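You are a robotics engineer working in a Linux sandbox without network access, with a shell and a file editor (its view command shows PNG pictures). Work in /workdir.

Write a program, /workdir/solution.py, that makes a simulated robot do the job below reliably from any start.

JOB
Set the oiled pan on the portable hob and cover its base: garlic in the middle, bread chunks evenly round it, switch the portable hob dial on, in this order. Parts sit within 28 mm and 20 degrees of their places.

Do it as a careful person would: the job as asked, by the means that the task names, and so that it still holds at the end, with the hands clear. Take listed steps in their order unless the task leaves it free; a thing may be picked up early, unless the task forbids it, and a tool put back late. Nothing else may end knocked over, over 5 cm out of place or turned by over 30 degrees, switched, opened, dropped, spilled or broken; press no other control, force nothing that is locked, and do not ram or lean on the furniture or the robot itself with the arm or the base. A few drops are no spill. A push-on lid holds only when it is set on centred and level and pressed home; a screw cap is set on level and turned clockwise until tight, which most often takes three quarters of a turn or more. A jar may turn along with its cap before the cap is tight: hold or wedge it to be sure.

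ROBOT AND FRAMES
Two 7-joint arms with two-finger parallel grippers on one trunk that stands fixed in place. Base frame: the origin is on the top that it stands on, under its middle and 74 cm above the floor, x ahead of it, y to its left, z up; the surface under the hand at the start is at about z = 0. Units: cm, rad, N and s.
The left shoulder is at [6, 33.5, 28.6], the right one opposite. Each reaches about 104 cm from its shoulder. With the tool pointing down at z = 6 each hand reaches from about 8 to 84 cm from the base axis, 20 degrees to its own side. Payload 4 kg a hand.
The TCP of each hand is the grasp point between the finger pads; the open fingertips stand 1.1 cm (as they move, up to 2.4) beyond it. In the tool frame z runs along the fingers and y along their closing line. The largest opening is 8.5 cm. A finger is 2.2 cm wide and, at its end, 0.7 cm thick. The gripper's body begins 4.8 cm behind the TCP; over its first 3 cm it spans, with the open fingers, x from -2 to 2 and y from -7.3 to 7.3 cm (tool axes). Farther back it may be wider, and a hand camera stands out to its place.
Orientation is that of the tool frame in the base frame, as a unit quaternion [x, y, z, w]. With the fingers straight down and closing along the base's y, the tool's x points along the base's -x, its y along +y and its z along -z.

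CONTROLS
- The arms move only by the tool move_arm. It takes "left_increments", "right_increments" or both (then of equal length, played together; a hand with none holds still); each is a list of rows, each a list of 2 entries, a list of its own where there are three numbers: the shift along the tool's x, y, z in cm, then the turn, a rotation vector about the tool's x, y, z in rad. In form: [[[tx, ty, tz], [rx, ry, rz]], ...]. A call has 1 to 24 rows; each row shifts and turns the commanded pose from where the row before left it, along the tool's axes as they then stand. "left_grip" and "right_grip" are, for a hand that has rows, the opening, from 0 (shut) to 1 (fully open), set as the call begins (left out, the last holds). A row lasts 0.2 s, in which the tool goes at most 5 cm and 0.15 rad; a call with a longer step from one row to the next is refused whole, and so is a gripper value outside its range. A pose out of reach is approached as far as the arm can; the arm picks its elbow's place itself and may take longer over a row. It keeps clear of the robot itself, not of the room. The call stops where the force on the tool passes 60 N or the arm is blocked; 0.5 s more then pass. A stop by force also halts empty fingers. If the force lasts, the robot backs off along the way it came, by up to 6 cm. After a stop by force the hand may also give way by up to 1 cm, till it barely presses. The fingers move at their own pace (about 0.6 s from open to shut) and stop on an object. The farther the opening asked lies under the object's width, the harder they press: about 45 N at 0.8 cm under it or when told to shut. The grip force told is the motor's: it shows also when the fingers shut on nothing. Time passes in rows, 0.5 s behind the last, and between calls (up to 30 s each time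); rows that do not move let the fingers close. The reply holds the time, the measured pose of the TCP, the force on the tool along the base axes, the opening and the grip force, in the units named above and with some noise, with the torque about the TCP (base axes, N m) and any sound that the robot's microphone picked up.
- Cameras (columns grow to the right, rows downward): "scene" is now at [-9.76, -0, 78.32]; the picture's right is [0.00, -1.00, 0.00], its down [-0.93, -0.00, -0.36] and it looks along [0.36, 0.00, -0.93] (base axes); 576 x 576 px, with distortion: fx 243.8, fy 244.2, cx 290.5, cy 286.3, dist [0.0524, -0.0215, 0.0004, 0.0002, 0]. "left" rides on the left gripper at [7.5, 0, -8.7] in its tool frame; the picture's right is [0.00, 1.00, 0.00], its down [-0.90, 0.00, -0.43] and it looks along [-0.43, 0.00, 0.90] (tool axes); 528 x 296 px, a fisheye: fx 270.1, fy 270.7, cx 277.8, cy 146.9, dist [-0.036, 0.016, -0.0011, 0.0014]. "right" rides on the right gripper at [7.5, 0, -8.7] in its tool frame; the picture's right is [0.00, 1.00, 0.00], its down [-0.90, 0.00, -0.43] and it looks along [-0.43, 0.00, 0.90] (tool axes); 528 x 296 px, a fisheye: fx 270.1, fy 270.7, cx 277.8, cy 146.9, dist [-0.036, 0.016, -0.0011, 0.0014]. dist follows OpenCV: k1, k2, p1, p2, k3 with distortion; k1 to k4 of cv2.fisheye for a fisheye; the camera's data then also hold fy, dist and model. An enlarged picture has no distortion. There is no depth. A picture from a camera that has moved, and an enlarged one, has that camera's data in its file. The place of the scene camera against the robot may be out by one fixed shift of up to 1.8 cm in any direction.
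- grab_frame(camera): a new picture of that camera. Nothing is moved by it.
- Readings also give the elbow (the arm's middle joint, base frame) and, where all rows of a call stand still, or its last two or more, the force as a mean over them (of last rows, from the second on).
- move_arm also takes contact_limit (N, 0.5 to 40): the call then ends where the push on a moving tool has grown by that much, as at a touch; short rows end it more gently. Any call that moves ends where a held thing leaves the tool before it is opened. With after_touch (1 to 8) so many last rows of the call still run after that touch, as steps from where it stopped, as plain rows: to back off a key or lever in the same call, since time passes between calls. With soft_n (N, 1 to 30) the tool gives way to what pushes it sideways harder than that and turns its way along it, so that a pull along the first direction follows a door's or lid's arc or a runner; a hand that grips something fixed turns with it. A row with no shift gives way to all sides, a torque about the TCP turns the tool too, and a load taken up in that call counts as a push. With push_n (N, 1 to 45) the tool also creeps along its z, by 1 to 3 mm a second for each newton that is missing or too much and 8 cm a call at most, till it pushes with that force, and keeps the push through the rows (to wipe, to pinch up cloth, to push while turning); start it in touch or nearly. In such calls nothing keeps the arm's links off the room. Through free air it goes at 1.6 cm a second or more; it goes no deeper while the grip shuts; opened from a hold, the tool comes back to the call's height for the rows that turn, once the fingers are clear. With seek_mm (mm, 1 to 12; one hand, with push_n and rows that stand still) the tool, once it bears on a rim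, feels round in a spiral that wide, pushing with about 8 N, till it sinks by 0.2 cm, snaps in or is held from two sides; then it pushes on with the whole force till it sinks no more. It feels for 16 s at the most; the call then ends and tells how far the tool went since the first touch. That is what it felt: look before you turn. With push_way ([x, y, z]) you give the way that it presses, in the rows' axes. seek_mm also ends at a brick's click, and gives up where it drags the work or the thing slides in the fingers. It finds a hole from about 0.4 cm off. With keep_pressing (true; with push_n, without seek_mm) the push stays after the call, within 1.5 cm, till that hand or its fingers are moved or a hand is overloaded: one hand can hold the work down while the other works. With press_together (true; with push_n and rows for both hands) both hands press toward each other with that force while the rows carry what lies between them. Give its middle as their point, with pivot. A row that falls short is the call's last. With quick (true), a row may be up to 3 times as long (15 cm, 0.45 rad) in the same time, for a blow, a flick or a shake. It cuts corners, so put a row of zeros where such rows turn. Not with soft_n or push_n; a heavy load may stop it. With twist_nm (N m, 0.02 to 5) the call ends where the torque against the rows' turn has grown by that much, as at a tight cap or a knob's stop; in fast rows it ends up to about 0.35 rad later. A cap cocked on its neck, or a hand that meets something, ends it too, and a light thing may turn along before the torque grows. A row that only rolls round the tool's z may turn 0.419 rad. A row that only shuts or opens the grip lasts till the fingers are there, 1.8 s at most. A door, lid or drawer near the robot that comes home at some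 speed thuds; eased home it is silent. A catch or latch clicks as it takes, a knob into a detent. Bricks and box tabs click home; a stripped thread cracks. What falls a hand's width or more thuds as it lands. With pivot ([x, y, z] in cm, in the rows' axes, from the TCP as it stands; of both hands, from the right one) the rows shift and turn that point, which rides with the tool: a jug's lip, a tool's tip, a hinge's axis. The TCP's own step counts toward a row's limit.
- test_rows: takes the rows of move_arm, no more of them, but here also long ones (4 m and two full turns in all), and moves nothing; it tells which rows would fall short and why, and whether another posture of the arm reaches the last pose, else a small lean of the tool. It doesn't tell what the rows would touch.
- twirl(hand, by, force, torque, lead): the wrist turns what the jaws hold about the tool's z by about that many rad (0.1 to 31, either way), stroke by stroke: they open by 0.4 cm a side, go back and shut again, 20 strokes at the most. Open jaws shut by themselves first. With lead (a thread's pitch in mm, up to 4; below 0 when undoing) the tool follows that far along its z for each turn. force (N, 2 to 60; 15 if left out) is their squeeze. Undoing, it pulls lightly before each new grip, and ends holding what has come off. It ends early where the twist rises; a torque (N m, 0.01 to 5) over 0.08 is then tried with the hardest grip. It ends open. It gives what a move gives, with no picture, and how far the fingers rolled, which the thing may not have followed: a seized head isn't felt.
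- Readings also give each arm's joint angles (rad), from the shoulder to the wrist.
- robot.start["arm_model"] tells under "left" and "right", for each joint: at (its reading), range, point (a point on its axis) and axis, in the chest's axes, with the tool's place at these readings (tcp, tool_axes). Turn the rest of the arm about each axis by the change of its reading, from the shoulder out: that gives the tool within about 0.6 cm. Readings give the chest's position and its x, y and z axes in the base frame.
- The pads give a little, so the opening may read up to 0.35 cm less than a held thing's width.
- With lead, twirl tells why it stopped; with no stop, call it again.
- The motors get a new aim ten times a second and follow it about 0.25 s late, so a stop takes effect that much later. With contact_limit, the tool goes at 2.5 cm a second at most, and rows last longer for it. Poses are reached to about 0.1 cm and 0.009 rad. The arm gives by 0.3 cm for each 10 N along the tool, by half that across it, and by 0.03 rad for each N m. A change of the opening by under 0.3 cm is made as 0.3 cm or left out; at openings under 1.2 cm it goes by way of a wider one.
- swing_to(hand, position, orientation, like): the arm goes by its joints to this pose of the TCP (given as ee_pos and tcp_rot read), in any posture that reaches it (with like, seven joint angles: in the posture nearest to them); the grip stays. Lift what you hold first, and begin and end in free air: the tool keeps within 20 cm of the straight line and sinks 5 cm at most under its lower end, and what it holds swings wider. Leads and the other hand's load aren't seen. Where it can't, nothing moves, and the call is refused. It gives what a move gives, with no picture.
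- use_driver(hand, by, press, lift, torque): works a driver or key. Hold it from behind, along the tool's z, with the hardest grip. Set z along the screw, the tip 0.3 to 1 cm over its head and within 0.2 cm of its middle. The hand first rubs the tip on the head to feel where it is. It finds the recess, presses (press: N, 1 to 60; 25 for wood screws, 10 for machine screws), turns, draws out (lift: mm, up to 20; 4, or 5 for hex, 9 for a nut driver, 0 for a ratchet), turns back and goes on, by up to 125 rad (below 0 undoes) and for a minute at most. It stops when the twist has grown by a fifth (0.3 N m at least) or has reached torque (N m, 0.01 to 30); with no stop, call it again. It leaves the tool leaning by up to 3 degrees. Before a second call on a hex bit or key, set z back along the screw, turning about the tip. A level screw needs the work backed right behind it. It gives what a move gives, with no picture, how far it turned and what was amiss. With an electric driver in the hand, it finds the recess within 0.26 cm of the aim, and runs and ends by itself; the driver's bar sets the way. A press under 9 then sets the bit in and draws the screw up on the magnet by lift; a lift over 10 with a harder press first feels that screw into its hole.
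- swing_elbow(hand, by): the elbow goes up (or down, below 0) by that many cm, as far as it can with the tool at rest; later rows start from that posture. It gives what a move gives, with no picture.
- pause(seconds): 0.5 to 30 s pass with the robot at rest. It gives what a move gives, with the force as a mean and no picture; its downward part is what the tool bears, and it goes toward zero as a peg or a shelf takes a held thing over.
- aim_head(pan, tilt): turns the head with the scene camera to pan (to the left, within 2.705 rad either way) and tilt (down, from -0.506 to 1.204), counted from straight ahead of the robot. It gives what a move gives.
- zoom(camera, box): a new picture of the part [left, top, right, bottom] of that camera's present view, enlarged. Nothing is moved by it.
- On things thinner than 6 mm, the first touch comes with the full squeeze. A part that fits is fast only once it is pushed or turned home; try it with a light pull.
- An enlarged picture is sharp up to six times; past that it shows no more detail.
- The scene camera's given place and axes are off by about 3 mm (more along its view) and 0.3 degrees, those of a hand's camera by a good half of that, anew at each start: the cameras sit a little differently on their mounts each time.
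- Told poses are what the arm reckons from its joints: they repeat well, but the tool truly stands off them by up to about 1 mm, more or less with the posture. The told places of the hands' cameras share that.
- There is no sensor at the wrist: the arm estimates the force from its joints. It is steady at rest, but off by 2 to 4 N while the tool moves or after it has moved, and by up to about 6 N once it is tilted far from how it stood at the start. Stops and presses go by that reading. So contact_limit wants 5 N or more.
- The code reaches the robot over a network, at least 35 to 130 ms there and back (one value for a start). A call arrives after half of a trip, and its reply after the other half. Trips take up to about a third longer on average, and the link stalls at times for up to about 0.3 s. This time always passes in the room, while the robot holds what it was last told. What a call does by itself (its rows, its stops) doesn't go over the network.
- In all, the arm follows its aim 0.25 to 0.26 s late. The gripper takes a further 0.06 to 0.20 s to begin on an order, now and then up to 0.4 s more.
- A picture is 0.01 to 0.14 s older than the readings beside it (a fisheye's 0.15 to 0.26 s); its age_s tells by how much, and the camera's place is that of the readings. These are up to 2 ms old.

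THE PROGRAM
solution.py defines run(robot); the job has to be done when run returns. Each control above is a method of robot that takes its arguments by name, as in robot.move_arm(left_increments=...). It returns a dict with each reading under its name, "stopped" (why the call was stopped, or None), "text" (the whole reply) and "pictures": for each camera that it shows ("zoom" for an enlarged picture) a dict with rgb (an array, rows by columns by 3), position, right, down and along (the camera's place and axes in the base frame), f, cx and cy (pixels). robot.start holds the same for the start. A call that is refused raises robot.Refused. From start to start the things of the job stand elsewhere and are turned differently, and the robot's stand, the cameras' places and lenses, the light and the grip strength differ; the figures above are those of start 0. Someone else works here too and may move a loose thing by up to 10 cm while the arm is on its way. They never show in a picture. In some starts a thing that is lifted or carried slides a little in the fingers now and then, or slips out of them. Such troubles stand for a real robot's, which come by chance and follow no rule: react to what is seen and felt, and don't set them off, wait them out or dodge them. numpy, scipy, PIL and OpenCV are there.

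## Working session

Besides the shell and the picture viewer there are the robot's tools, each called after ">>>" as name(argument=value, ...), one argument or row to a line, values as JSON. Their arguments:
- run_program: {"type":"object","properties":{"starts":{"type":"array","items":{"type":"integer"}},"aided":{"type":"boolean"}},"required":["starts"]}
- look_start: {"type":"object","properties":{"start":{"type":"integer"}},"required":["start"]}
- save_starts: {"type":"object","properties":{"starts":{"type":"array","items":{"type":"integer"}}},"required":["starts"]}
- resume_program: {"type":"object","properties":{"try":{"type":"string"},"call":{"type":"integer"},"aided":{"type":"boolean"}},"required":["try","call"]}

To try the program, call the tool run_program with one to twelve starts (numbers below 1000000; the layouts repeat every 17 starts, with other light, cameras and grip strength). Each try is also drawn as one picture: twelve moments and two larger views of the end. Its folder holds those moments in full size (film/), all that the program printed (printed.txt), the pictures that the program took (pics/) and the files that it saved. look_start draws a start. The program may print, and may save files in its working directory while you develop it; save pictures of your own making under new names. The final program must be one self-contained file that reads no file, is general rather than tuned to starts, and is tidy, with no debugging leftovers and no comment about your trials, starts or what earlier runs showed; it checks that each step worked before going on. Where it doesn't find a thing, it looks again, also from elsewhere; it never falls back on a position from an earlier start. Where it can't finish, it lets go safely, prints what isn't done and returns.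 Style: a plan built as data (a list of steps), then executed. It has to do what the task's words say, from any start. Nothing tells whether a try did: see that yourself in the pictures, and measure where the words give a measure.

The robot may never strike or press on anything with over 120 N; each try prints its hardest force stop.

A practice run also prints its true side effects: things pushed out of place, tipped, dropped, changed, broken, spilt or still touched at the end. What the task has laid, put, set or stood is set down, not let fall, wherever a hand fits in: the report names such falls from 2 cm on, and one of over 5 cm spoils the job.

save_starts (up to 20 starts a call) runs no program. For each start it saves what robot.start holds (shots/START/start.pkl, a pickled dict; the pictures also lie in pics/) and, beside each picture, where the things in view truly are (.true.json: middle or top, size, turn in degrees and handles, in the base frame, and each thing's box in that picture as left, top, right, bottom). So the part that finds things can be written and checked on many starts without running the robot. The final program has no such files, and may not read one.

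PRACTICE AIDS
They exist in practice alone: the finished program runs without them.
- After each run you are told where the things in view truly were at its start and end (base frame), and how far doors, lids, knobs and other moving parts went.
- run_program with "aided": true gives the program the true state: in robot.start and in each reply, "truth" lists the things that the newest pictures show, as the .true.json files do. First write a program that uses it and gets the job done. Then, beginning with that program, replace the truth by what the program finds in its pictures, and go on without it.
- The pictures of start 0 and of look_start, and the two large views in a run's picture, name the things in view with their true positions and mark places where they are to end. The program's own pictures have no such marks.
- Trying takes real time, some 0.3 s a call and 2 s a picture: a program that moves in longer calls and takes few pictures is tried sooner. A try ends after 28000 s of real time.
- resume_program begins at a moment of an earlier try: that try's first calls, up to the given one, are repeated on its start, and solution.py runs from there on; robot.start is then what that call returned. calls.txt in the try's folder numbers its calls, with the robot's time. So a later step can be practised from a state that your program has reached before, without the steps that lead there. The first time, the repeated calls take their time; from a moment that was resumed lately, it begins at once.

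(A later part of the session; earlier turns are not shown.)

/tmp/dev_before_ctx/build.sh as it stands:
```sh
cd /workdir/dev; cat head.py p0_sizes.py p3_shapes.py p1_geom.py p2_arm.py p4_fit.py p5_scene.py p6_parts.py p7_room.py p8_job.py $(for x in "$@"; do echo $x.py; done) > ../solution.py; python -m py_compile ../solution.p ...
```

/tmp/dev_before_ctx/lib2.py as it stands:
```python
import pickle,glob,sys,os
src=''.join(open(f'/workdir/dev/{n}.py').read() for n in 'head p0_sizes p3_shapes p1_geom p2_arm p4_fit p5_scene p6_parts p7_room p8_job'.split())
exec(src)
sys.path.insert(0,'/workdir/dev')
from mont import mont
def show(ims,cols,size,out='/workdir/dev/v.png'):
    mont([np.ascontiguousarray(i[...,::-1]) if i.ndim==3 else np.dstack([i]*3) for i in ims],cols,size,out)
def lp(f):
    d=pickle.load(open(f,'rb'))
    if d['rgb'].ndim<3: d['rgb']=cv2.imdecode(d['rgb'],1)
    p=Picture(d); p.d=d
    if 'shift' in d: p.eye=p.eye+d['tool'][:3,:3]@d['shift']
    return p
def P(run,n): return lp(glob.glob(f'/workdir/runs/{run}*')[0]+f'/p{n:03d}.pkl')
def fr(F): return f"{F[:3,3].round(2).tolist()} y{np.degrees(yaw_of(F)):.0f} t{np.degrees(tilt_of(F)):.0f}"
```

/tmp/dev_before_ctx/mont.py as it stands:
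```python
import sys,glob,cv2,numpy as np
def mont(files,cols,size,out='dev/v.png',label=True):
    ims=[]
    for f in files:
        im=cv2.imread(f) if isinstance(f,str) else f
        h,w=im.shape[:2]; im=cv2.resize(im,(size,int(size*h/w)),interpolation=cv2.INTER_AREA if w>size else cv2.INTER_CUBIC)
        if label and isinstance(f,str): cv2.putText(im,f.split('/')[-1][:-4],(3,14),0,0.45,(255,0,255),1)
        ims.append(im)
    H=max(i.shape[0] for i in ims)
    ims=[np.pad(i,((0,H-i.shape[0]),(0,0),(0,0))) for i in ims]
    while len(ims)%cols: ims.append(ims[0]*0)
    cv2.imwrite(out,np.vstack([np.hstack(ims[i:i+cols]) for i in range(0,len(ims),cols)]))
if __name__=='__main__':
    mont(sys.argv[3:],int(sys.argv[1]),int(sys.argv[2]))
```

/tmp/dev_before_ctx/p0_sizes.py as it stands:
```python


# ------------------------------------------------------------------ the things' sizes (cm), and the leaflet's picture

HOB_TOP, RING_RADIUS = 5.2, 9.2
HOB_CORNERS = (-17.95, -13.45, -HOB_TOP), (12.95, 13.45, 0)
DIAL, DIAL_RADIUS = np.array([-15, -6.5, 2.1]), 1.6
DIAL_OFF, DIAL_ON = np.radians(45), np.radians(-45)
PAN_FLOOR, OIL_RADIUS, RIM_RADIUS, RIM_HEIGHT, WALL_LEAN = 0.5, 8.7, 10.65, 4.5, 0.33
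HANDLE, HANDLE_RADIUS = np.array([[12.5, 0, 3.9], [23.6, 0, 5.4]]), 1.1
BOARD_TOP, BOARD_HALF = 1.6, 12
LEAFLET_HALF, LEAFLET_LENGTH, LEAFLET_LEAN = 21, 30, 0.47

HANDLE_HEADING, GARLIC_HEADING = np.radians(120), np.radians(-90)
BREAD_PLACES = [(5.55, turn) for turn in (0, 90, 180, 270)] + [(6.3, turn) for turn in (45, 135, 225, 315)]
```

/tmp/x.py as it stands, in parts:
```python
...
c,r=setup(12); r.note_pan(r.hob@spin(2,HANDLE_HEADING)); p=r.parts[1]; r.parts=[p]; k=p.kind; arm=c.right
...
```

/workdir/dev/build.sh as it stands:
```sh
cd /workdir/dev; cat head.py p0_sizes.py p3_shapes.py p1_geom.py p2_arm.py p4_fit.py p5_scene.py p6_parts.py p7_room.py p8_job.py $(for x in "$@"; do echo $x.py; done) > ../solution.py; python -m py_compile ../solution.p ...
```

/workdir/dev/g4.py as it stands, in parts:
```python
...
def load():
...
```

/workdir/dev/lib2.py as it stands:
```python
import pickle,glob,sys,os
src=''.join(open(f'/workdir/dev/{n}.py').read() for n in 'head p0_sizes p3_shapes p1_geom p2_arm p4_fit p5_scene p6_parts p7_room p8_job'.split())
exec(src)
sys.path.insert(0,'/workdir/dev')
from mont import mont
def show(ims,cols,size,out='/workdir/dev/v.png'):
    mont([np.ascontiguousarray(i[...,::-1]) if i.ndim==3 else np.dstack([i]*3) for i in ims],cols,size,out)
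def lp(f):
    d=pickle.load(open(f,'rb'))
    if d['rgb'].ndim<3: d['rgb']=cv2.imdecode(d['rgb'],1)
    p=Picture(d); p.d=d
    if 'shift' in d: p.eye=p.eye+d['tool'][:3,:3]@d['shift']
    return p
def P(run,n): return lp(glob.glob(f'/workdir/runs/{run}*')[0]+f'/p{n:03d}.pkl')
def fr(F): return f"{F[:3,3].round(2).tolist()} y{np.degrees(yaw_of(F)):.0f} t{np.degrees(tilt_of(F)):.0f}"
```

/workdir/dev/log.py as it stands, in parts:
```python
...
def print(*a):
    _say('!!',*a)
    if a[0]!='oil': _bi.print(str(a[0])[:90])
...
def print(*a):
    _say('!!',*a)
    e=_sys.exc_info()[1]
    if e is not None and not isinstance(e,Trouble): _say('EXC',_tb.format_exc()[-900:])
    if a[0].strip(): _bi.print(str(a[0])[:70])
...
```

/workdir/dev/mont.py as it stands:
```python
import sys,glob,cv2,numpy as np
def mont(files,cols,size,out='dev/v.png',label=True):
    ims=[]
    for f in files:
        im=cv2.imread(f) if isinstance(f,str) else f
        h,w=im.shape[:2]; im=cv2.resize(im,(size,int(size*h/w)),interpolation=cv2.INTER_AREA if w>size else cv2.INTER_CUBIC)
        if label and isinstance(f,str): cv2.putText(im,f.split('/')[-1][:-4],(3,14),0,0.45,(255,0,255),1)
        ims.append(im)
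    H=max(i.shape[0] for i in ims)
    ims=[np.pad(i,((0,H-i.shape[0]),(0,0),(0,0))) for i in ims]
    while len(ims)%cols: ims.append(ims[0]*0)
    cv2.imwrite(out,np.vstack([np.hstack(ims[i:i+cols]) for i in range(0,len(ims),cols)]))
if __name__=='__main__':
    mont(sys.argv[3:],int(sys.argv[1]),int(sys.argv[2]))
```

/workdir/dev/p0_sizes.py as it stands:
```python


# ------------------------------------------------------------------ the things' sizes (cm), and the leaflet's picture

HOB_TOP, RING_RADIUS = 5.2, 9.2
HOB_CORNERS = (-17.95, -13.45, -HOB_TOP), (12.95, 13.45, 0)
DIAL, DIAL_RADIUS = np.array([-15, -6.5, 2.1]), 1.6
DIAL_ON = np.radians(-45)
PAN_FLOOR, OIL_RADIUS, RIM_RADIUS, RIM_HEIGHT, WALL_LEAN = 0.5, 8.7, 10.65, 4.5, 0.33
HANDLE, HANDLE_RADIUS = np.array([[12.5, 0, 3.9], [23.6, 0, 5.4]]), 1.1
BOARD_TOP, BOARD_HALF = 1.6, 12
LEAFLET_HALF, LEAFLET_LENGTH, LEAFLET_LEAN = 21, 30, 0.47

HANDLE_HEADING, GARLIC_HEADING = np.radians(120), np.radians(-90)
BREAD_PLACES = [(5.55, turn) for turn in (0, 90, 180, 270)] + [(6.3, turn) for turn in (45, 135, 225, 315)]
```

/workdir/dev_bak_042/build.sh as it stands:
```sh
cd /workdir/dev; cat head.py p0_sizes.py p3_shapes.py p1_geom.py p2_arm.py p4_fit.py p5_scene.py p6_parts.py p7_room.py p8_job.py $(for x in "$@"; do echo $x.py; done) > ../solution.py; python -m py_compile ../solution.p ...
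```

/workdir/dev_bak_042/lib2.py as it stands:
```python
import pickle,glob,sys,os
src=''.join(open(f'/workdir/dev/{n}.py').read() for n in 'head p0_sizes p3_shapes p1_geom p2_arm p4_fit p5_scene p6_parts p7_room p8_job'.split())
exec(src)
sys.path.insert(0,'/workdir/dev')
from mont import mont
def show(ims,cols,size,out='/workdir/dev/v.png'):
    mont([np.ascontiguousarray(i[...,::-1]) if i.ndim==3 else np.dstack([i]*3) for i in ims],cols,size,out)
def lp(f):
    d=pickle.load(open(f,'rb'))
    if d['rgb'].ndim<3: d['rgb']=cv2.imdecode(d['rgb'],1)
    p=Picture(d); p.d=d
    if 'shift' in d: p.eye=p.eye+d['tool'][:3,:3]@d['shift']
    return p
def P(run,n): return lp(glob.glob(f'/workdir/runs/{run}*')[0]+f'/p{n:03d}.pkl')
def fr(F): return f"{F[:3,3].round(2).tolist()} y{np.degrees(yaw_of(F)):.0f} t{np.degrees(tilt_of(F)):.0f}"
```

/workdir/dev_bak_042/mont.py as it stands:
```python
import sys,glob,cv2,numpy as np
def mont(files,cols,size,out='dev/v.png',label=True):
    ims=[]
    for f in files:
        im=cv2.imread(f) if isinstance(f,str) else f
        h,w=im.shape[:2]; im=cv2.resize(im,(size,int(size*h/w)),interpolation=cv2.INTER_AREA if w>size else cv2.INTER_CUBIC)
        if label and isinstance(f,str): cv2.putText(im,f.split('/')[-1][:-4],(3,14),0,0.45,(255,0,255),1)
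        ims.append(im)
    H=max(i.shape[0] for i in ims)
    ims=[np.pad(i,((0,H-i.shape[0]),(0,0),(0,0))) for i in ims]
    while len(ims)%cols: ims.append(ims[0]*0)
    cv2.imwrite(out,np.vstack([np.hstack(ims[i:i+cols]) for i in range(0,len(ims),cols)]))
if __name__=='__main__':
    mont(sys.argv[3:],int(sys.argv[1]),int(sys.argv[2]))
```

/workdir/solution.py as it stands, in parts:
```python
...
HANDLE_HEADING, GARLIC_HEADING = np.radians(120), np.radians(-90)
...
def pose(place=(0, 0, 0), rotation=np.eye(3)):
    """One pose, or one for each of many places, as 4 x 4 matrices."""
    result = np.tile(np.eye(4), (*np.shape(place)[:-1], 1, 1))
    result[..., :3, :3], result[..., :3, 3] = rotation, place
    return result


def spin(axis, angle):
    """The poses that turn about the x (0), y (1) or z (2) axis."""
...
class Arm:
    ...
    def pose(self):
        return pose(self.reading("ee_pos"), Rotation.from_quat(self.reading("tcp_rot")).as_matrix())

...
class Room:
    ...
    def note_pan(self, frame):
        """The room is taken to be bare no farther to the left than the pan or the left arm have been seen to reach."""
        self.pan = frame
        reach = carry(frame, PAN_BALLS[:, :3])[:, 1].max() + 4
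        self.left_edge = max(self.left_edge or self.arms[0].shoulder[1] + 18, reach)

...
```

```bash
cd /workdir; cat dev/resume.py dev/log.py; cat dev/resume.txt dev/resume_last.txt; ls runs/056*; ls runs/055_start1024 | head; cat runs/055_start1024/printed.txt; sed -n 1215,1240p runs/055_start1024/calls.txt | cut -c1-160; python - <<'E'
import pickle
D=pickle.load(open('/workdir/dev/k1.pkl','rb'))
import numpy as np
np.set_printoptions(precision=2,suppress=True)
for k,v in D.items(): print(k,v)
E
```

```text
# ---- development: go on from a moment at which the pan is on the hob (dev/resume.txt names a logged picture of that try)
def _known(c):
    d=_pk.load(open(open('/workdir/dev/resume.txt').read().strip(),'rb')); c.room.hob=d['hob']; c.right.lens_shift=d['shift']; c.white[c.right]=d['white']; c.room.note_pan(d['pan']); c.room.left_edge=max(c.room.left_edge,60)
PLAN[1]=('known',_known)
_last=int(open('/workdir/dev/resume_last.txt').read())
PLAN=PLAN[:_last]


# ---- development logging
import pickle as _pk, time as _tm, traceback as _tb
_run=run; _N=[0]; _S={}
import builtins as _bi
def _say(*a): _bi.print(f"[{_S.get('t',0):.0f}]",*a,file=open('log.txt','a'))
def print(*a):
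    _say('!!',*a)
    if a[0]!='oil': _bi.print(str(a[0])[:90])
def _f(F): return f"{F[:3,3].round(2).tolist()} y{np.degrees(yaw_of(F)):.0f} t{np.degrees(tilt_of(F)):.0f}"
def _true(name,P):
    T=[t for t in _S.get('truth',[]) if t['name']==name]
    if not T: return ''
    t=min(T,key=lambda t:length(P-t['centre'])); return f" TRUE {t['centre']} y{t.get('yaw')} t{t.get('tilt')}"
class _Spy:
    def __init__(s,r):
        s.r=r; s.start=dict(r.start); s.Refused=r.Refused
        if s.start.get('time',0)>1:
            s.start.update(r.pause(seconds=.5)); s.start['pictures']={a:r.grab_frame(camera=a)['pictures'][a] for a in('left','right')}
            if 'arm_model' not in s.start: s.start['arm_model']=_pk.load(open('/workdir/shots/7/start.pkl','rb'))['arm_model']
    def __getattr__(s,n):
        def call(**k):
            o=getattr(s.r,n)(**k); _S['t']=o.get('time',_S.get('t',0)); _S['n']=_S.get('n',0)+1
            if o.get('truth'): _S['truth']=o['truth']
            if o.get('stopped'): _say('STOP',o['stopped'][11:].split(';')[0][:70]); _S['stops']=_S.get('stops',0)+1
            if n in('zoom','grab_frame'):
                _N[0]+=1; p=dict(list(o['pictures'].values())[0]); c=_S.get('cook'); a=getattr(c,k['camera'])
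                p['rgb']=cv2.imencode('.png',p['rgb'])[1] if _S.get('keep',1) else None
                p.update(truth=o.get('truth'),who=[f.name for f in _tb.extract_stack()][-6:-1],tool=a.pose,opening=a.opening,shift=a.lens_shift.copy(),white=c.white.get(a),t=_S['t'],
                         held=c.load and (c.load.part.kind.name,c.load.grip),hob=c.room.hob,pan=c.room.pan)
                _pk.dump(p,open(f'p{_N[0]:03d}.pkl','wb'))
            if n in('swing_to',): _say(n,k['hand'])
            for a in('left','right'):
                q=o.get(a+'_joint angles')
                if q and _S['t']>25 and (a+'_increments' in k or k.get('hand')==a) and (q[5]<.3 or abs(q[2])>1.3) and q!=_S.get('lq'): _S['lq']=q; _say('posture',a,n,q)
            return o
        return call
def _wrap(cls,name,after):
    f=getattr(cls,name)
    def g(self,*a,**k):
        t=_tm.process_time(); r=f(self,*a,**k); m=after(self,r,*a); d=_tm.process_time()-t
        if m: _say(name,m,f'({d:.0f}s)' if d>4 else '')
        return r
    setattr(cls,name,g)
_q0=quality
def quality(s,f): _S['q']=q=_q0(s,f); return q
_i0=Cook.__init__
def _init(s,r): _i0(s,r); _S['cook']=s
Cook.__init__=_init
_wrap(Cook,'examine',lambda c,r,p:f"{_f(p.frame)} q{_S['q']:.2f} p{_N[0]}"+_true(p.kind.name,p.frame[:3,3]))
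_wrap(Cook,'glance',lambda c,r,p:f"{r} {_f(p.frame)} q{_S['q']:.2f} p{_N[0]}"+_true(p.kind.name,p.frame[:3,3]))
_wrap(Cook,'pick',lambda c,r,m:f"cost {m.cost:.1f} w{m.width:.2f} gap {m.gap} slant {np.degrees(np.pi-tilt_of(c.right.pose)):.0f} {' '.join(_S['g'][-2:])}{'' if m.lifted else ' DRAG'} goal {_f(m.goal)} call {_S['n']}")
def _held(c,r):
    F=c.right.pose@inv(c.load.grip)
    return f"{r} F{c.right.reading('grasp_force')} {_f(F)}"+_true(c.load.part.kind.name,F[:3,3])
_wrap(Cook,'holds',_held)
_e0=Cook.examine
def _ex(c,p):
    try: _e0(c,p)
    except Trouble: _say('examine FAILED',_f(p.frame),f"q{_S['q']:.2f} p{_N[0]}"+_true(p.kind.name,p.frame[:3,3])); raise
Cook.examine=_ex
_wrap(Cook,'measure_pan',lambda c,r,*a:r and _f(c.room.pan)+_true('oiled pan',c.room.pan[:3,3]) or 'NONE')
_wrap(Cook,'look_at_dial',lambda c,r,*a:_f(r)+f" shift {c.right.lens_shift.round(2)}"+_true('portable hob dial',r[:3,3]))
_wrap(Cook,'lower_pan',lambda c,r,*a:_f(c.room.pan))
_s0=Cook.survey
def _sv(c):
    t=_tm.process_time(); _s0(c); r=c.room
    _say('survey',f'({_tm.process_time()-t:.0f}s) shift',c.right.lens_shift.round(2),'hob',_f(r.hob),'board',r.board is not None and _f(r.board),'leaflet',r.leaflet is not None and _f(r.leaflet),f"call {_S['n']}")
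    print('   ',' | '.join(p.kind.name[0]+str(p.frame[:3,3].round(1).tolist())+f"y{np.degrees(yaw_of(p.frame)):.0f}"+(f" t{np.degrees(tilt_of(p.frame)):.0f}" if tilt_of(p.frame)>.05 else '') for p in r.parts))
Cook.survey=_sv
PLAN=[(s[0],getattr(Cook,s[1].__name__) if s[1].__name__ in('survey',) else s[1],*s[2:]) for s in PLAN]
_wrap(Arm,'grip',lambda a,r,o:_S.setdefault('g',[]).append(f'{o:.2f}>{a.opening}/{a.reading("grasp_force")}') or 0)
def print(*a):
    _say('!!',*a)
    e=_sys.exc_info()[1]
    if e is not None and not isinstance(e,Trouble): _say('EXC',_tb.format_exc()[-900:])
    if a[0].strip(): _bi.print(str(a[0])[:70])
import sys as _sys
def run(robot):
    t=_tm.time()
    try: _run(_Spy(robot))
    finally: _say('END real',round(_tm.time()-t),'cpu',round(_tm.process_time()),'pics',_N[0],'calls',_S['n'])
/workdir/runs/034_start24/p040.pkl
5
calls.txt
film
film.png
pics
printed.txt
solution.py
calls.txt
film
film.png
pics
printed.txt
solution.py
lay a bread chunk in place 3: the right arm ended 4.5 cm and 0.57 rad short (stopped in row 3 (right hand): the held thing left the tool; the commanded pose is now the measured one)
lay a bread chunk in place 5: the right arm ended 10.0 cm and 0.20 rad short (stopped in row 9 (right hand): the held thing left the tool; the commanded pose is now the measured one)
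lay a bread chunk in place 8: the fingers cannot get at a bread chunk
lay a bread chunk in place 8: the fingers cannot get at a bread chunk
lay a bread chunk in place 8: the fingers cannot get at a bread chunk
lay a bread chunk in place 8: the fingers cannot get at a bread chunk
lay a bread chunk in place 8: the fingers cannot get at a bread chunk
lay a bread chunk in place 8: the fingers cannot get at a bread chunk
lay a bread chunk in place 8: the fingers cannot get at a bread chunk
lay a bread chunk in place 8: the fingers cannot get at a bread chunk
lay a bread chunk in place 8: the fingers cannot get at a bread chunk
lay a bread chunk in place 8: the fingers cannot get at a bread chunk
lay a bread chunk in place 8: the fingers cannot get at a bread chunk
lay a bread chunk in place 8: the fingers cannot get at a bread chunk
lay a bread chunk in place 8: the fingers cannot get at a bread chunk
lay a bread chunk in place 8: the fingers cannot get at a bread chunk
lay a bread chunk in place 8: the fingers cannot get at a bread chunk
lay a bread chunk in place 8: the right arm ended 1.6 cm and 0.00 rad short (stopped in row 3 (right hand): the force on the tool changed by as much as was asked; the commanded pose now lies on the row's line, as far along as the tool got)
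lay a bread chunk in place 8: the right arm ended 1.5 cm and 0.00 rad short (stopped in row 3 (right hand): the force on the tool changed by as much as was asked; the commanded pose now lies on the row's line, as far along as the tool got)
Not done: lay a bread chunk in place 8; check the pan's base; switch the hob on; draw the hands back
1215 2427.4 s zoom
1216 2432.8 s move_arm
1217 2433.6 s move_arm
1218 2434.8 s swing_elbow
1219 2434.8 s zoom
1220 2458.2 s move_arm
1221 2463.6 s move_arm
1222 2463.6 s zoom
1223 2465.0 s move_arm
1224 2466.8 s move_arm
1225 2468.2 s move_arm
1226 2469.7 s move_arm
1227 2471.7 s move_arm
1228 2477.0 s move_arm
1229 2478.2 s move_arm
1230 2479.6 s move_arm
board [[  0.08  -1.     0.    37.5 ]
 [  1.     0.08   0.   -18.35]
 [  0.     0.     1.     1.6 ]
 [  0.     0.     0.     1.  ]]
leaf [[  0.89   0.03   0.45  52.82]
 [ -0.03   1.    -0.01 -24.25]
 [ -0.45   0.     0.89   0.  ]
 [  0.     0.     0.     1.  ]]
hob [[ 1.    0.    0.   38.85]
 [ 0.    1.    0.    8.45]
 [ 0.    0.    1.    5.2 ]
 [ 0.    0.    0.    1.  ]]
F [array([[-0.23,  0.9 ,  0.38, 51.8 ],
       [ 0.84,  0.38, -0.39, -7.25],
       [-0.5 ,  0.22, -0.84,  1.74],
       [ 0.  ,  0.  ,  0.  ,  1.  ]]), array([[-0.24,  0.89,  0.39, 51.85],
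       [ 0.81,  0.4 , -0.44, -7.22],
       [-0.54,  0.21, -0.81,  1.69],
       [ 0.  ,  0.  ,  0.  ,  1.  ]])]
```

```bash
cd /workdir && cat > dev/resume2.py <<'E'


# ---- development: go on from a moment at which the pan is on the hob (hob position given)
_HOB=pose([38.85,8.45,5.2])
find_hob=lambda views:_HOB.copy()
HOB_LOOKOUTS=[(40,-8)],
def _known(c):
    c.room.hob=_HOB.copy(); c.room.note_pan(_HOB@spin(2,HANDLE_HEADING)); c.room.left_edge=60; c.find_hob()
PLAN[1]=('known',_known)
PLAN=PLAN[:3]+PLAN[12:]
E
sh dev/build.sh log resume2; grep -n "def find_hob" solution.py
```

```text
1905 ../solution.py
662:def find_hob(pictures):
1421:    def find_hob(self):
```

>>> resume_program(
  try="055_start1024",
  call=1224,
  aided=true,
)

```text
start 1024: the program ran to its end; ended at 4176 s after 804 calls; force stops 0; side effects: none; picture: runs/057_start1024/film.png
truly, at the start (base frame, cm): oiled pan middle [38.0, 36.0, 3.3], turned 60.0 degrees; garlic clove middle [21.0, -17.0, 0.9], turned 97.0 degrees; bread chunk middle [37.9, -7.2, 3.1], turned -143.0 degrees; bread chunk middle [23.8, -36.4, 1.5], turned 83.0 degrees; bread chunk middle [33.5, -36.5, 1.5], turned -89.0 degrees; bread chunk middle [40.8, -35.8, 1.5], turned -124.0 degrees; bread chunk middle [36.5, -26.2, 3.1], turned -9.0 degrees; bread chunk middle [31.5, -18.2, 3.1], turned -38.0 degrees; bread chunk middle [44.9, -19.1, 3.1], turned 86.0 degrees; bread chunk middle [26.2, -7.2, 3.1], turned 169.0 degrees; portable hob dial middle [23.8, 1.9, 6.3], turned to 0.0 degrees (shut 0.0, open 90.0); bread board middle [37.2, -18.6, 0.8], turned -94.0 degrees; leaflet middle [62.5, -26.0, 13.3], turned -91.0 degrees
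truly, at the end (base frame, cm): oiled pan middle [35.6, 13.6, 8.5], turned -150.0 degrees; garlic clove middle [39.2, 8.5, 6.6], turned -87.0 degrees; bread chunk middle [34.5, 3.8, 7.2], turned -135.0 degrees; bread chunk middle [34.6, 12.7, 7.2], turned 137.0 degrees; bread chunk middle [44.5, 8.1, 7.2], turned -7.0 degrees; bread chunk middle [38.8, 2.7, 7.2], turned -93.0 degrees; bread chunk middle [39.2, 13.7, 7.2], turned 92.0 degrees; bread chunk middle [33.4, 8.3, 7.2], turned 179.0 degrees; bread chunk middle [51.5, -7.2, 1.2], turned 111.0 degrees; bread chunk middle [43.5, 12.4, 7.2], turned 44.0 degrees; portable hob dial middle [23.8, 1.9, 6.3], turned to 0.0 degrees (shut 0.0, open 90.0); bread board middle [37.1, -18.7, 0.8], turned -94.0 degrees
truly, parts that move: portable hob dial turns from 0 (shut) to 90 (open) degrees: 0 at the start, 0 to 0 on the way, 0 at the end
lay a bread chunk in place 8: a bread chunk is not where it was seen
lay a bread chunk in place 8: the bread chunk has slipped
lay a bread chunk in place 8: the bread chunk has slipped
lay a bread chunk in place 8: the bread chunk has slipped
lay a bread chunk in place 8: the fingers cannot get at a bread chunk
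lay a bread chunk in place 8: the fingers cannot get at a bread chunk
lay a bread chunk in place 8: the fingers cannot get at a bread chunk
lay a bread chunk in place 8: the fingers cannot get at a bread chunk
lay a bread chunk in place 8: the fingers cannot get at a bread chunk
lay a bread chunk in place 8: the fingers cannot get at a bread chunk
lay a bread chunk in place 8: the fingers cannot get at a bread chunk
lay a bread chunk in place 8: the fingers cannot get at a bread chunk
lay a bread chunk in place 8: the fingers cannot get at a bread chunk
lay a bread chunk in place 8: the fingers cannot get at a bread chunk
lay a bread chunk in place 8: the fingers cannot get at a bread chunk
lay a bread chunk in place 8: the fingers cannot get at a bread chunk
lay a bread chunk in place 8: the fingers cannot get at a bread chunk
Not done:
```

```bash
cd /workdir; cut -c1-230 runs/057_start1024/log.txt | head -90
```

```text
[2474] swing_to left
[2485] swing_to right
[2495] look_at_dial [24.06, 1.92, 7.3] y44 t0 shift [0. 0. 0.] TRUE [23.8, 1.9, 6.3] yNone tNone 
[2500] posture right move_arm [-0.002, 0.819, -1.452, 1.735, 0.614, 1.269, 0.96]
[2502] posture right move_arm [-0.026, 0.859, -1.497, 1.738, 0.646, 1.281, 1.096]
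[2505] look_at_dial [23.67, 1.8, 7.3] y44 t0 shift [0. 0. 0.] TRUE [23.8, 1.9, 6.3] yNone tNone 
[2528] survey (34s) shift [-0.14  0.14 -0.03] hob [38.87, 8.36, 5.2] y0 t0 board [37.35, -18.5, 1.6] y86 t0 leaflet [52.81, -24.75, 0.0] y-2 t27 call 35
[2528] !!     b[33.4, 8.3, 7.3]y177 | g[39.2, 8.5, 6.6]y-87 | b[39.2, 13.7, 7.3]y93 | b[51.7, -7.3, 2.0]y100 t143 | b[34.7, 3.8, 7.3]y-132 | b[44.6, 8.2, 7.2]y-11 | b[38.9, 2.7, 7.3]y-93 | b[43.5, 12.4, 7.3]y47 | b[34.6, 12.7, 7.3
[2583] examine [51.81, -7.31, 2.0] y108 t146 q0.97 p19 TRUE [51.6, -7.2, 1.8] y107.0 t147 
[2613] glance True [51.84, -7.34, 2.0] y111 t146 q0.87 p20 TRUE [51.6, -7.2, 1.8] y107.0 t147 
[2676] pick cost 3.5 w3.46 gap 0.7 slant 37 3.02>3.08/0.6 2.47>2.47/1.1 DRAG goal [49.65, -35.22, 2.0] y108 t146 call 106 
[2711] examine FAILED [49.56, -35.14, 1.6] y107 t146 q-1.00 p24 TRUE [51.5, -7.1, 1.2] y113.0 t165
[2711] !! lay a bread chunk in place 8: a bread chunk is not where it was seen
[2727] measure_pan [39.03, 8.2, 5.2] y120 t0 TRUE [35.6, 13.6, 8.5] y-150.0 t0 
[2743] survey (4s) shift [-0.14  0.14 -0.03] hob [38.87, 8.36, 5.2] y0 t0 board [37.3, -18.5, 1.6] y86 t0 leaflet [52.81, -24.75, 0.0] y-2 t27 call 148
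[2743] !!     b[33.4, 8.3, 7.3]y177 | b[51.5, -7.6, 2.1]y85 t122 | b[39.2, 13.7, 7.3]y93 | g[39.2, 8.5, 6.6]y-87 | b[44.6, 8.2, 7.2]y-11 | b[34.7, 3.8, 7.3]y-132 | b[43.5, 12.4, 7.3]y47 | b[34.6, 12.7, 7.3]y134 | b[38.9, 2.7, 7.3]
[2770] examine [51.58, -7.25, 1.4] y110 t162 q0.95 p42 TRUE [51.5, -7.1, 1.2] y113.0 t165 
[2801] glance True [51.66, -7.32, 1.4] y111 t162 q0.90 p43 TRUE [51.5, -7.1, 1.2] y113.0 t165 
[2810] pick cost 19.4 w3.77 gap 0.35 slant 6 4.47>4.52/0.1 3.82>3.88/1.4 goal [39.5, -19.5, 3.74] y165 t112 call 169 
[2813] holds False F0.1 [39.52, -19.55, 8.78] y164 t112 TRUE [51.5, -7.1, 1.2] y113.0 t165 
[2813] !! lay a bread chunk in place 8: the bread chunk has slipped
[2813] holds False F0.1 [39.52, -19.55, 8.78] y164 t112 TRUE [51.5, -7.1, 1.2] y113.0 t165 
[2829] measure_pan [39.03, 8.12, 5.2] y120 t0 TRUE [35.6, 13.6, 8.5] y-150.0 t0 
[2847] survey (2s) shift [-0.14  0.14 -0.03] hob [38.87, 8.36, 5.2] y0 t0 board [37.3, -18.5, 1.6] y86 t0 leaflet [52.81, -24.75, 0.0] y-2 t27 call 200
[2847] !!     b[33.4, 8.3, 7.3]y177 | g[39.2, 8.5, 6.6]y-87 | b[51.6, -7.3, 1.4]y111 t162 | b[39.2, 13.7, 7.3]y93 | b[44.6, 8.2, 7.2]y-11 | b[43.5, 12.4, 7.3]y47 | b[34.7, 3.8, 7.3]y-132 | b[34.6, 12.7, 7.3]y134 | b[38.9, 2.7, 7.3
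[2873] examine [51.58, -7.24, 1.35] y111 t161 q0.96 p63 TRUE [51.5, -7.1, 1.2] y113.0 t165 
[2902] glance False [51.58, -7.24, 1.35] y111 t161 q0.93 p64 TRUE [51.5, -7.1, 1.2] y113.0 t165 
[2925] examine [51.58, -7.27, 1.4] y112 t161 q0.91 p68 TRUE [51.5, -7.1, 1.2] y113.0 t165 
[2948] pick cost 18.7 w3.70 gap 0.35 slant 8 4.17>4.22/0.1 3.62>3.65/0.8 goal [39.5, -19.5, 3.44] y-38 t112 call 238 
[2957] holds False F0.1 [39.49, -19.53, 8.55] y-38 t112 TRUE [51.5, -7.2, 1.2] y111.0 t165 
[2957] !! lay a bread chunk in place 8: the bread chunk has slipped
[2957] holds False F0.1 [39.49, -19.53, 8.55] y-38 t112 TRUE [51.5, -7.2, 1.2] y111.0 t165 
[2971] measure_pan [39.03, 8.2, 5.2] y120 t0 TRUE [35.6, 13.6, 8.5] y-150.0 t0 
[2988] survey (2s) shift [-0.14  0.14 -0.03] hob [38.87, 8.36, 5.2] y0 t0 board [37.3, -18.5, 1.6] y86 t0 leaflet [52.81, -24.75, 0.0] y-2 t27 call 271
[2988] !!     b[51.6, -7.3, 1.4]y112 t161 | b[33.4, 8.3, 7.3]y177 | g[39.2, 8.5, 6.6]y-87 | b[39.2, 13.7, 7.3]y93 | b[44.6, 8.2, 7.2]y-11 | b[34.7, 3.8, 7.3]y-132 | b[34.6, 12.7, 7.3]y134 | b[43.5, 12.4, 7.3]y47 | b[38.9, 2.7, 7.3
[3014] examine [51.64, -7.35, 1.37] y109 t163 q0.94 p88 TRUE [51.5, -7.2, 1.2] y111.0 t165 
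[3044] glance True [51.7, -7.37, 1.37] y109 t163 q0.92 p89 TRUE [51.5, -7.2, 1.2] y111.0 t165 
[3052] pick cost 21.5 w3.85 gap 0.35 slant 6 4.55>4.52/0.0 3.90>3.95/1.2 goal [39.5, -19.5, 3.75] y152 t120 call 291 
[3057] holds False F0.1 [39.54, -19.51, 8.78] y152 t120 TRUE [51.5, -7.2, 1.2] y111.0 t165 
[3057] !! lay a bread chunk in place 8: the bread chunk has slipped
[3057] holds False F0.1 [39.54, -19.51, 8.78] y152 t120 TRUE [51.5, -7.2, 1.2] y111.0 t165 
[3072] measure_pan [39.03, 8.12, 5.2] y120 t0 TRUE [35.6, 13.6, 8.5] y-150.0 t0 
[3090] survey (2s) shift [-0.14  0.14 -0.03] hob [38.87, 8.36, 5.2] y0 t0 board [37.3, -18.5, 1.6] y86 t0 leaflet [52.81, -24.75, 0.0] y-2 t27 call 324
[3090] !!     b[33.4, 8.3, 7.3]y177 | b[51.7, -7.4, 1.4]y109 t163 | g[39.2, 8.5, 6.6]y-87 | b[44.6, 8.2, 7.2]y-11 | b[39.2, 13.7, 7.3]y93 | b[43.5, 12.4, 7.3]y47 | b[34.7, 3.8, 7.3]y-132 | b[34.6, 12.7, 7.3]y134 | b[38.9, 2.7, 7.3
[3116] examine [51.65, -7.31, 1.26] y110 t166 q0.95 p109 TRUE [51.5, -7.2, 1.2] y111.0 t165 
[3116] !! lay a bread chunk in place 8: the fingers cannot get at a bread chunk
[3155] measure_pan [39.03, 8.12, 5.2] y120 t0 TRUE [35.6, 13.6, 8.5] y-150.0 t0 
[3174] survey (2s) shift [-0.14  0.14 -0.03] hob [38.87, 8.36, 5.2] y0 t0 board [37.3, -18.5, 1.6] y86 t0 leaflet [52.81, -24.75, 0.0] y-2 t27 call 362
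[3174] !!     b[33.4, 8.3, 7.3]y177 | g[39.2, 8.5, 6.6]y-87 | b[39.2, 13.7, 7.3]y93 | b[44.6, 8.2, 7.2]y-11 | b[51.6, -7.3, 1.3]y110 t166 | b[34.7, 3.8, 7.3]y-132 | b[34.6, 12.7, 7.3]y134 | b[43.5, 12.4, 7.3]y47 | b[38.9, 2.7, 7.3
[3200] examine [51.65, -7.37, 1.41] y110 t162 q0.95 p127 TRUE [51.5, -7.2, 1.2] y111.0 t165 
[3200] !! lay a bread chunk in place 8: the fingers cannot get at a bread chunk
[3240] measure_pan [39.03, 8.2, 5.2] y120 t0 TRUE [35.6, 13.6, 8.5] y-150.0 t0 
[3258] survey (2s) shift [-0.14  0.14 -0.03] hob [38.87, 8.36, 5.2] y0 t0 board [37.3, -18.5, 1.6] y86 t0 leaflet [52.81, -24.75, 0.0] y-2 t27 call 400
[3258] !!     b[33.4, 8.3, 7.3]y177 | g[39.2, 8.5, 6.6]y-87 | b[44.6, 8.2, 7.2]y-11 | b[51.6, -7.4, 1.4]y110 t162 | b[39.2, 13.7, 7.3]y93 | b[34.6, 12.7, 7.3]y134 | b[43.5, 12.4, 7.3]y47 | b[34.7, 3.8, 7.3]y-132 | b[38.9, 2.7, 7.3
[3286] examine [51.64, -7.34, 1.34] y109 t165 q0.94 p145 TRUE [51.5, -7.2, 1.2] y111.0 t165 
[3286] !! lay a bread chunk in place 8: the fingers cannot get at a bread chunk
[3327] measure_pan [39.03, 8.12, 5.2] y120 t0 TRUE [35.6, 13.6, 8.5] y-150.0 t0 
[3346] survey (2s) shift [-0.14  0.14 -0.03] hob [38.87, 8.36, 5.2] y0 t0 board [37.3, -18.5, 1.6] y86 t0 leaflet [52.81, -24.75, 0.0] y-2 t27 call 440
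[3346] !!     b[33.4, 8.3, 7.3]y177 | g[39.2, 8.5, 6.6]y-87 | b[39.2, 13.7, 7.3]y93 | b[34.7, 3.8, 7.3]y-132 | b[51.6, -7.3, 1.3]y109 t165 | b[44.6, 8.2, 7.2]y-11 | b[34.6, 12.7, 7.3]y134 | b[43.5, 12.4, 7.3]y47 | b[38.9, 2.7, 7.3
[3372] examine [51.65, -7.35, 1.33] y109 t165 q0.94 p163 TRUE [51.5, -7.2, 1.2] y111.0 t165 
[3372] !! lay a bread chunk in place 8: the fingers cannot get at a bread chunk
[3412] measure_pan [39.03, 8.2, 5.2] y120 t0 TRUE [35.6, 13.6, 8.5] y-150.0 t0 
[3432] survey (2s) shift [-0.14  0.14 -0.03] hob [38.87, 8.36, 5.2] y0 t0 board [37.3, -18.5, 1.6] y86 t0 leaflet [52.81, -24.75, 0.0] y-2 t27 call 479
[3432] !!     b[33.4, 8.3, 7.3]y177 | b[51.7, -7.3, 1.3]y109 t165 | g[39.2, 8.5, 6.6]y-87 | b[39.2, 13.7, 7.3]y93 | b[44.6, 8.2, 7.2]y-11 | b[43.5, 12.4, 7.3]y47 | b[34.6, 12.7, 7.3]y134 | b[34.7, 3.8, 7.3]y-132 | b[38.9, 2.7, 7.3
[3458] examine [51.66, -7.34, 1.31] y109 t165 q0.94 p181 TRUE [51.5, -7.2, 1.2] y111.0 t165 
[3458] !! lay a bread chunk in place 8: the fingers cannot get at a bread chunk
[3498] measure_pan [39.03, 8.12, 5.2] y120 t0 TRUE [35.6, 13.6, 8.5] y-150.0 t0 
[3517] survey (2s) shift [-0.14  0.14 -0.03] hob [38.87, 8.36, 5.2] y0 t0 board [37.3, -18.5, 1.6] y86 t0 leaflet [52.81, -24.75, 0.0] y-2 t27 call 517
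[3517] !!     b[33.4, 8.3, 7.3]y177 | b[51.7, -7.3, 1.3]y109 t165 | b[39.2, 13.7, 7.3]y93 | b[44.6, 8.2, 7.2]y-11 | b[34.7, 3.8, 7.3]y-132 | b[43.5, 12.4, 7.3]y47 | b[34.6, 12.7, 7.3]y134 | b[38.9, 2.7, 7.3]y-93 | g[39.2, 8.5, 6.6
[3543] examine [51.64, -7.32, 1.29] y108 t165 q0.95 p199 TRUE [51.5, -7.2, 1.2] y111.0 t165 
[3543] !! lay a bread chunk in place 8: the fingers cannot get at a bread chunk
[3583] measure_pan [39.03, 8.2, 5.2] y120 t0 TRUE [35.6, 13.6, 8.5] y-150.0 t0 
[3600] survey (2s) shift [-0.14  0.14 -0.03] hob [38.87, 8.36, 5.2] y0 t0 board [37.3, -18.5, 1.6] y86 t0 leaflet [52.81, -24.75, 0.0] y-2 t27 call 555
[3600] !!     b[33.4, 8.3, 7.3]y177 | b[51.6, -7.3, 1.3]y108 t165 | b[39.2, 13.7, 7.3]y93 | b[44.6, 8.2, 7.2]y-11 | g[39.2, 8.5, 6.6]y-87 | b[34.7, 3.8, 7.3]y-132 | b[34.6, 12.7, 7.3]y134 | b[43.5, 12.4, 7.3]y47 | b[38.9, 2.7, 7.3
[3626] examine [51.66, -7.35, 1.37] y108 t163 q0.94 p217 TRUE [51.5, -7.2, 1.2] y111.0 t165 
[3626] !! lay a bread chunk in place 8: the fingers cannot get at a bread chunk
[3666] measure_pan [39.03, 8.12, 5.2] y120 t0 TRUE [35.6, 13.6, 8.5] y-150.0 t0 
[3684] survey (1s) shift [-0.14  0.14 -0.03] hob [38.87, 8.36, 5.2] y0 t0 board [37.3, -18.5, 1.6] y86 t0 leaflet [52.81, -24.75, 0.0] y-2 t27 call 593
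[3684] !!     b[33.4, 8.3, 7.3]y177 | b[44.6, 8.2, 7.2]y-11 | b[39.2, 13.7, 7.3]y93 | b[51.7, -7.3, 1.4]y108 t163 | g[39.2, 8.5, 6.6]y-87 | b[34.7, 3.8, 7.3]y-132 | b[34.6, 12.7, 7.3]y134 | b[43.5, 12.4, 7.3]y47 | b[38.9, 2.7, 7.3
[3710] examine [51.65, -7.32, 1.35] y110 t165 q0.96 p235 TRUE [51.5, -7.2, 1.2] y111.0 t165 
[3710] !! lay a bread chunk in place 8: the fingers cannot get at a bread chunk
[3750] measure_pan [39.03, 8.12, 5.2] y120 t0 TRUE [35.6, 13.6, 8.5] y-150.0 t0 
[3768] survey (2s) shift [-0.14  0.14 -0.03] hob [38.87, 8.36, 5.2] y0 t0 board [37.3, -18.5, 1.6] y86 t0 leaflet [52.81, -24.75, 0.0] y-2 t27 call 631
[3768] !!     b[33.4, 8.3, 7.3]y177 | b[51.6, -7.3, 1.3]y110 t165 | g[39.2, 8.5, 6.6]y-87 | b[39.2, 13.7, 7.3]y93 | b[44.6, 8.2, 7.2]y-11 | b[34.7, 3.8, 7.3]y-132 | b[34.6, 12.7, 7.3]y134 | b[43.5, 12.4, 7.3]y47 | b[38.9, 2.7, 7.3
[3795] examine [51.64, -7.36, 1.38] y108 t164 q0.94 p253 TRUE [51.5, -7.2, 1.2] y111.0 t165 
[3795] !! lay a bread chunk in place 8: the fingers cannot get at a bread chunk
[3834] measure_pan [39.03, 8.12, 5.2] y120 t0 TRUE [35.6, 13.6, 8.5] y-150.0 t0 
[3853] survey (2s) shift [-0.14  0.14 -0.03] hob [38.87, 8.36, 5.2] y0 t0 board [37.2, -18.5, 1.6] y86 t0 leaflet [52.81, -24.75, 0.0] y-2 t27 call 669
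[3853] !!     b[33.4, 8.3, 7.3]y177 | b[51.6, -7.4, 1.4]y108 t164 | b[39.2, 13.7, 7.3]y93 | g[39.2, 8.5, 6.6]y-87 | b[44.6, 8.2, 7.2]y-11 | b[34.6, 12.7, 7.3]y134 | b[34.7, 3.8, 7.3]y-132 | b[43.5, 12.4, 7.3]y47 | b[38.9, 2.7, 7.3
[3880] examine [51.66, -7.38, 1.33] y110 t160 q0.95 p271 TRUE [51.5, -7.2, 1.2] y111.0 t165 
```

```bash
cd /workdir && rm -f dev/v.png && python - <<'E'
exec(open('/workdir/dev/lib2.py').read())
ims=[P('057_start1024',n).rgb for n in (17,19,39,40,41,42,43,64,89)]
show(ims,3,400)
E
ls dev/v.png
```

```text
dev/v.png
```

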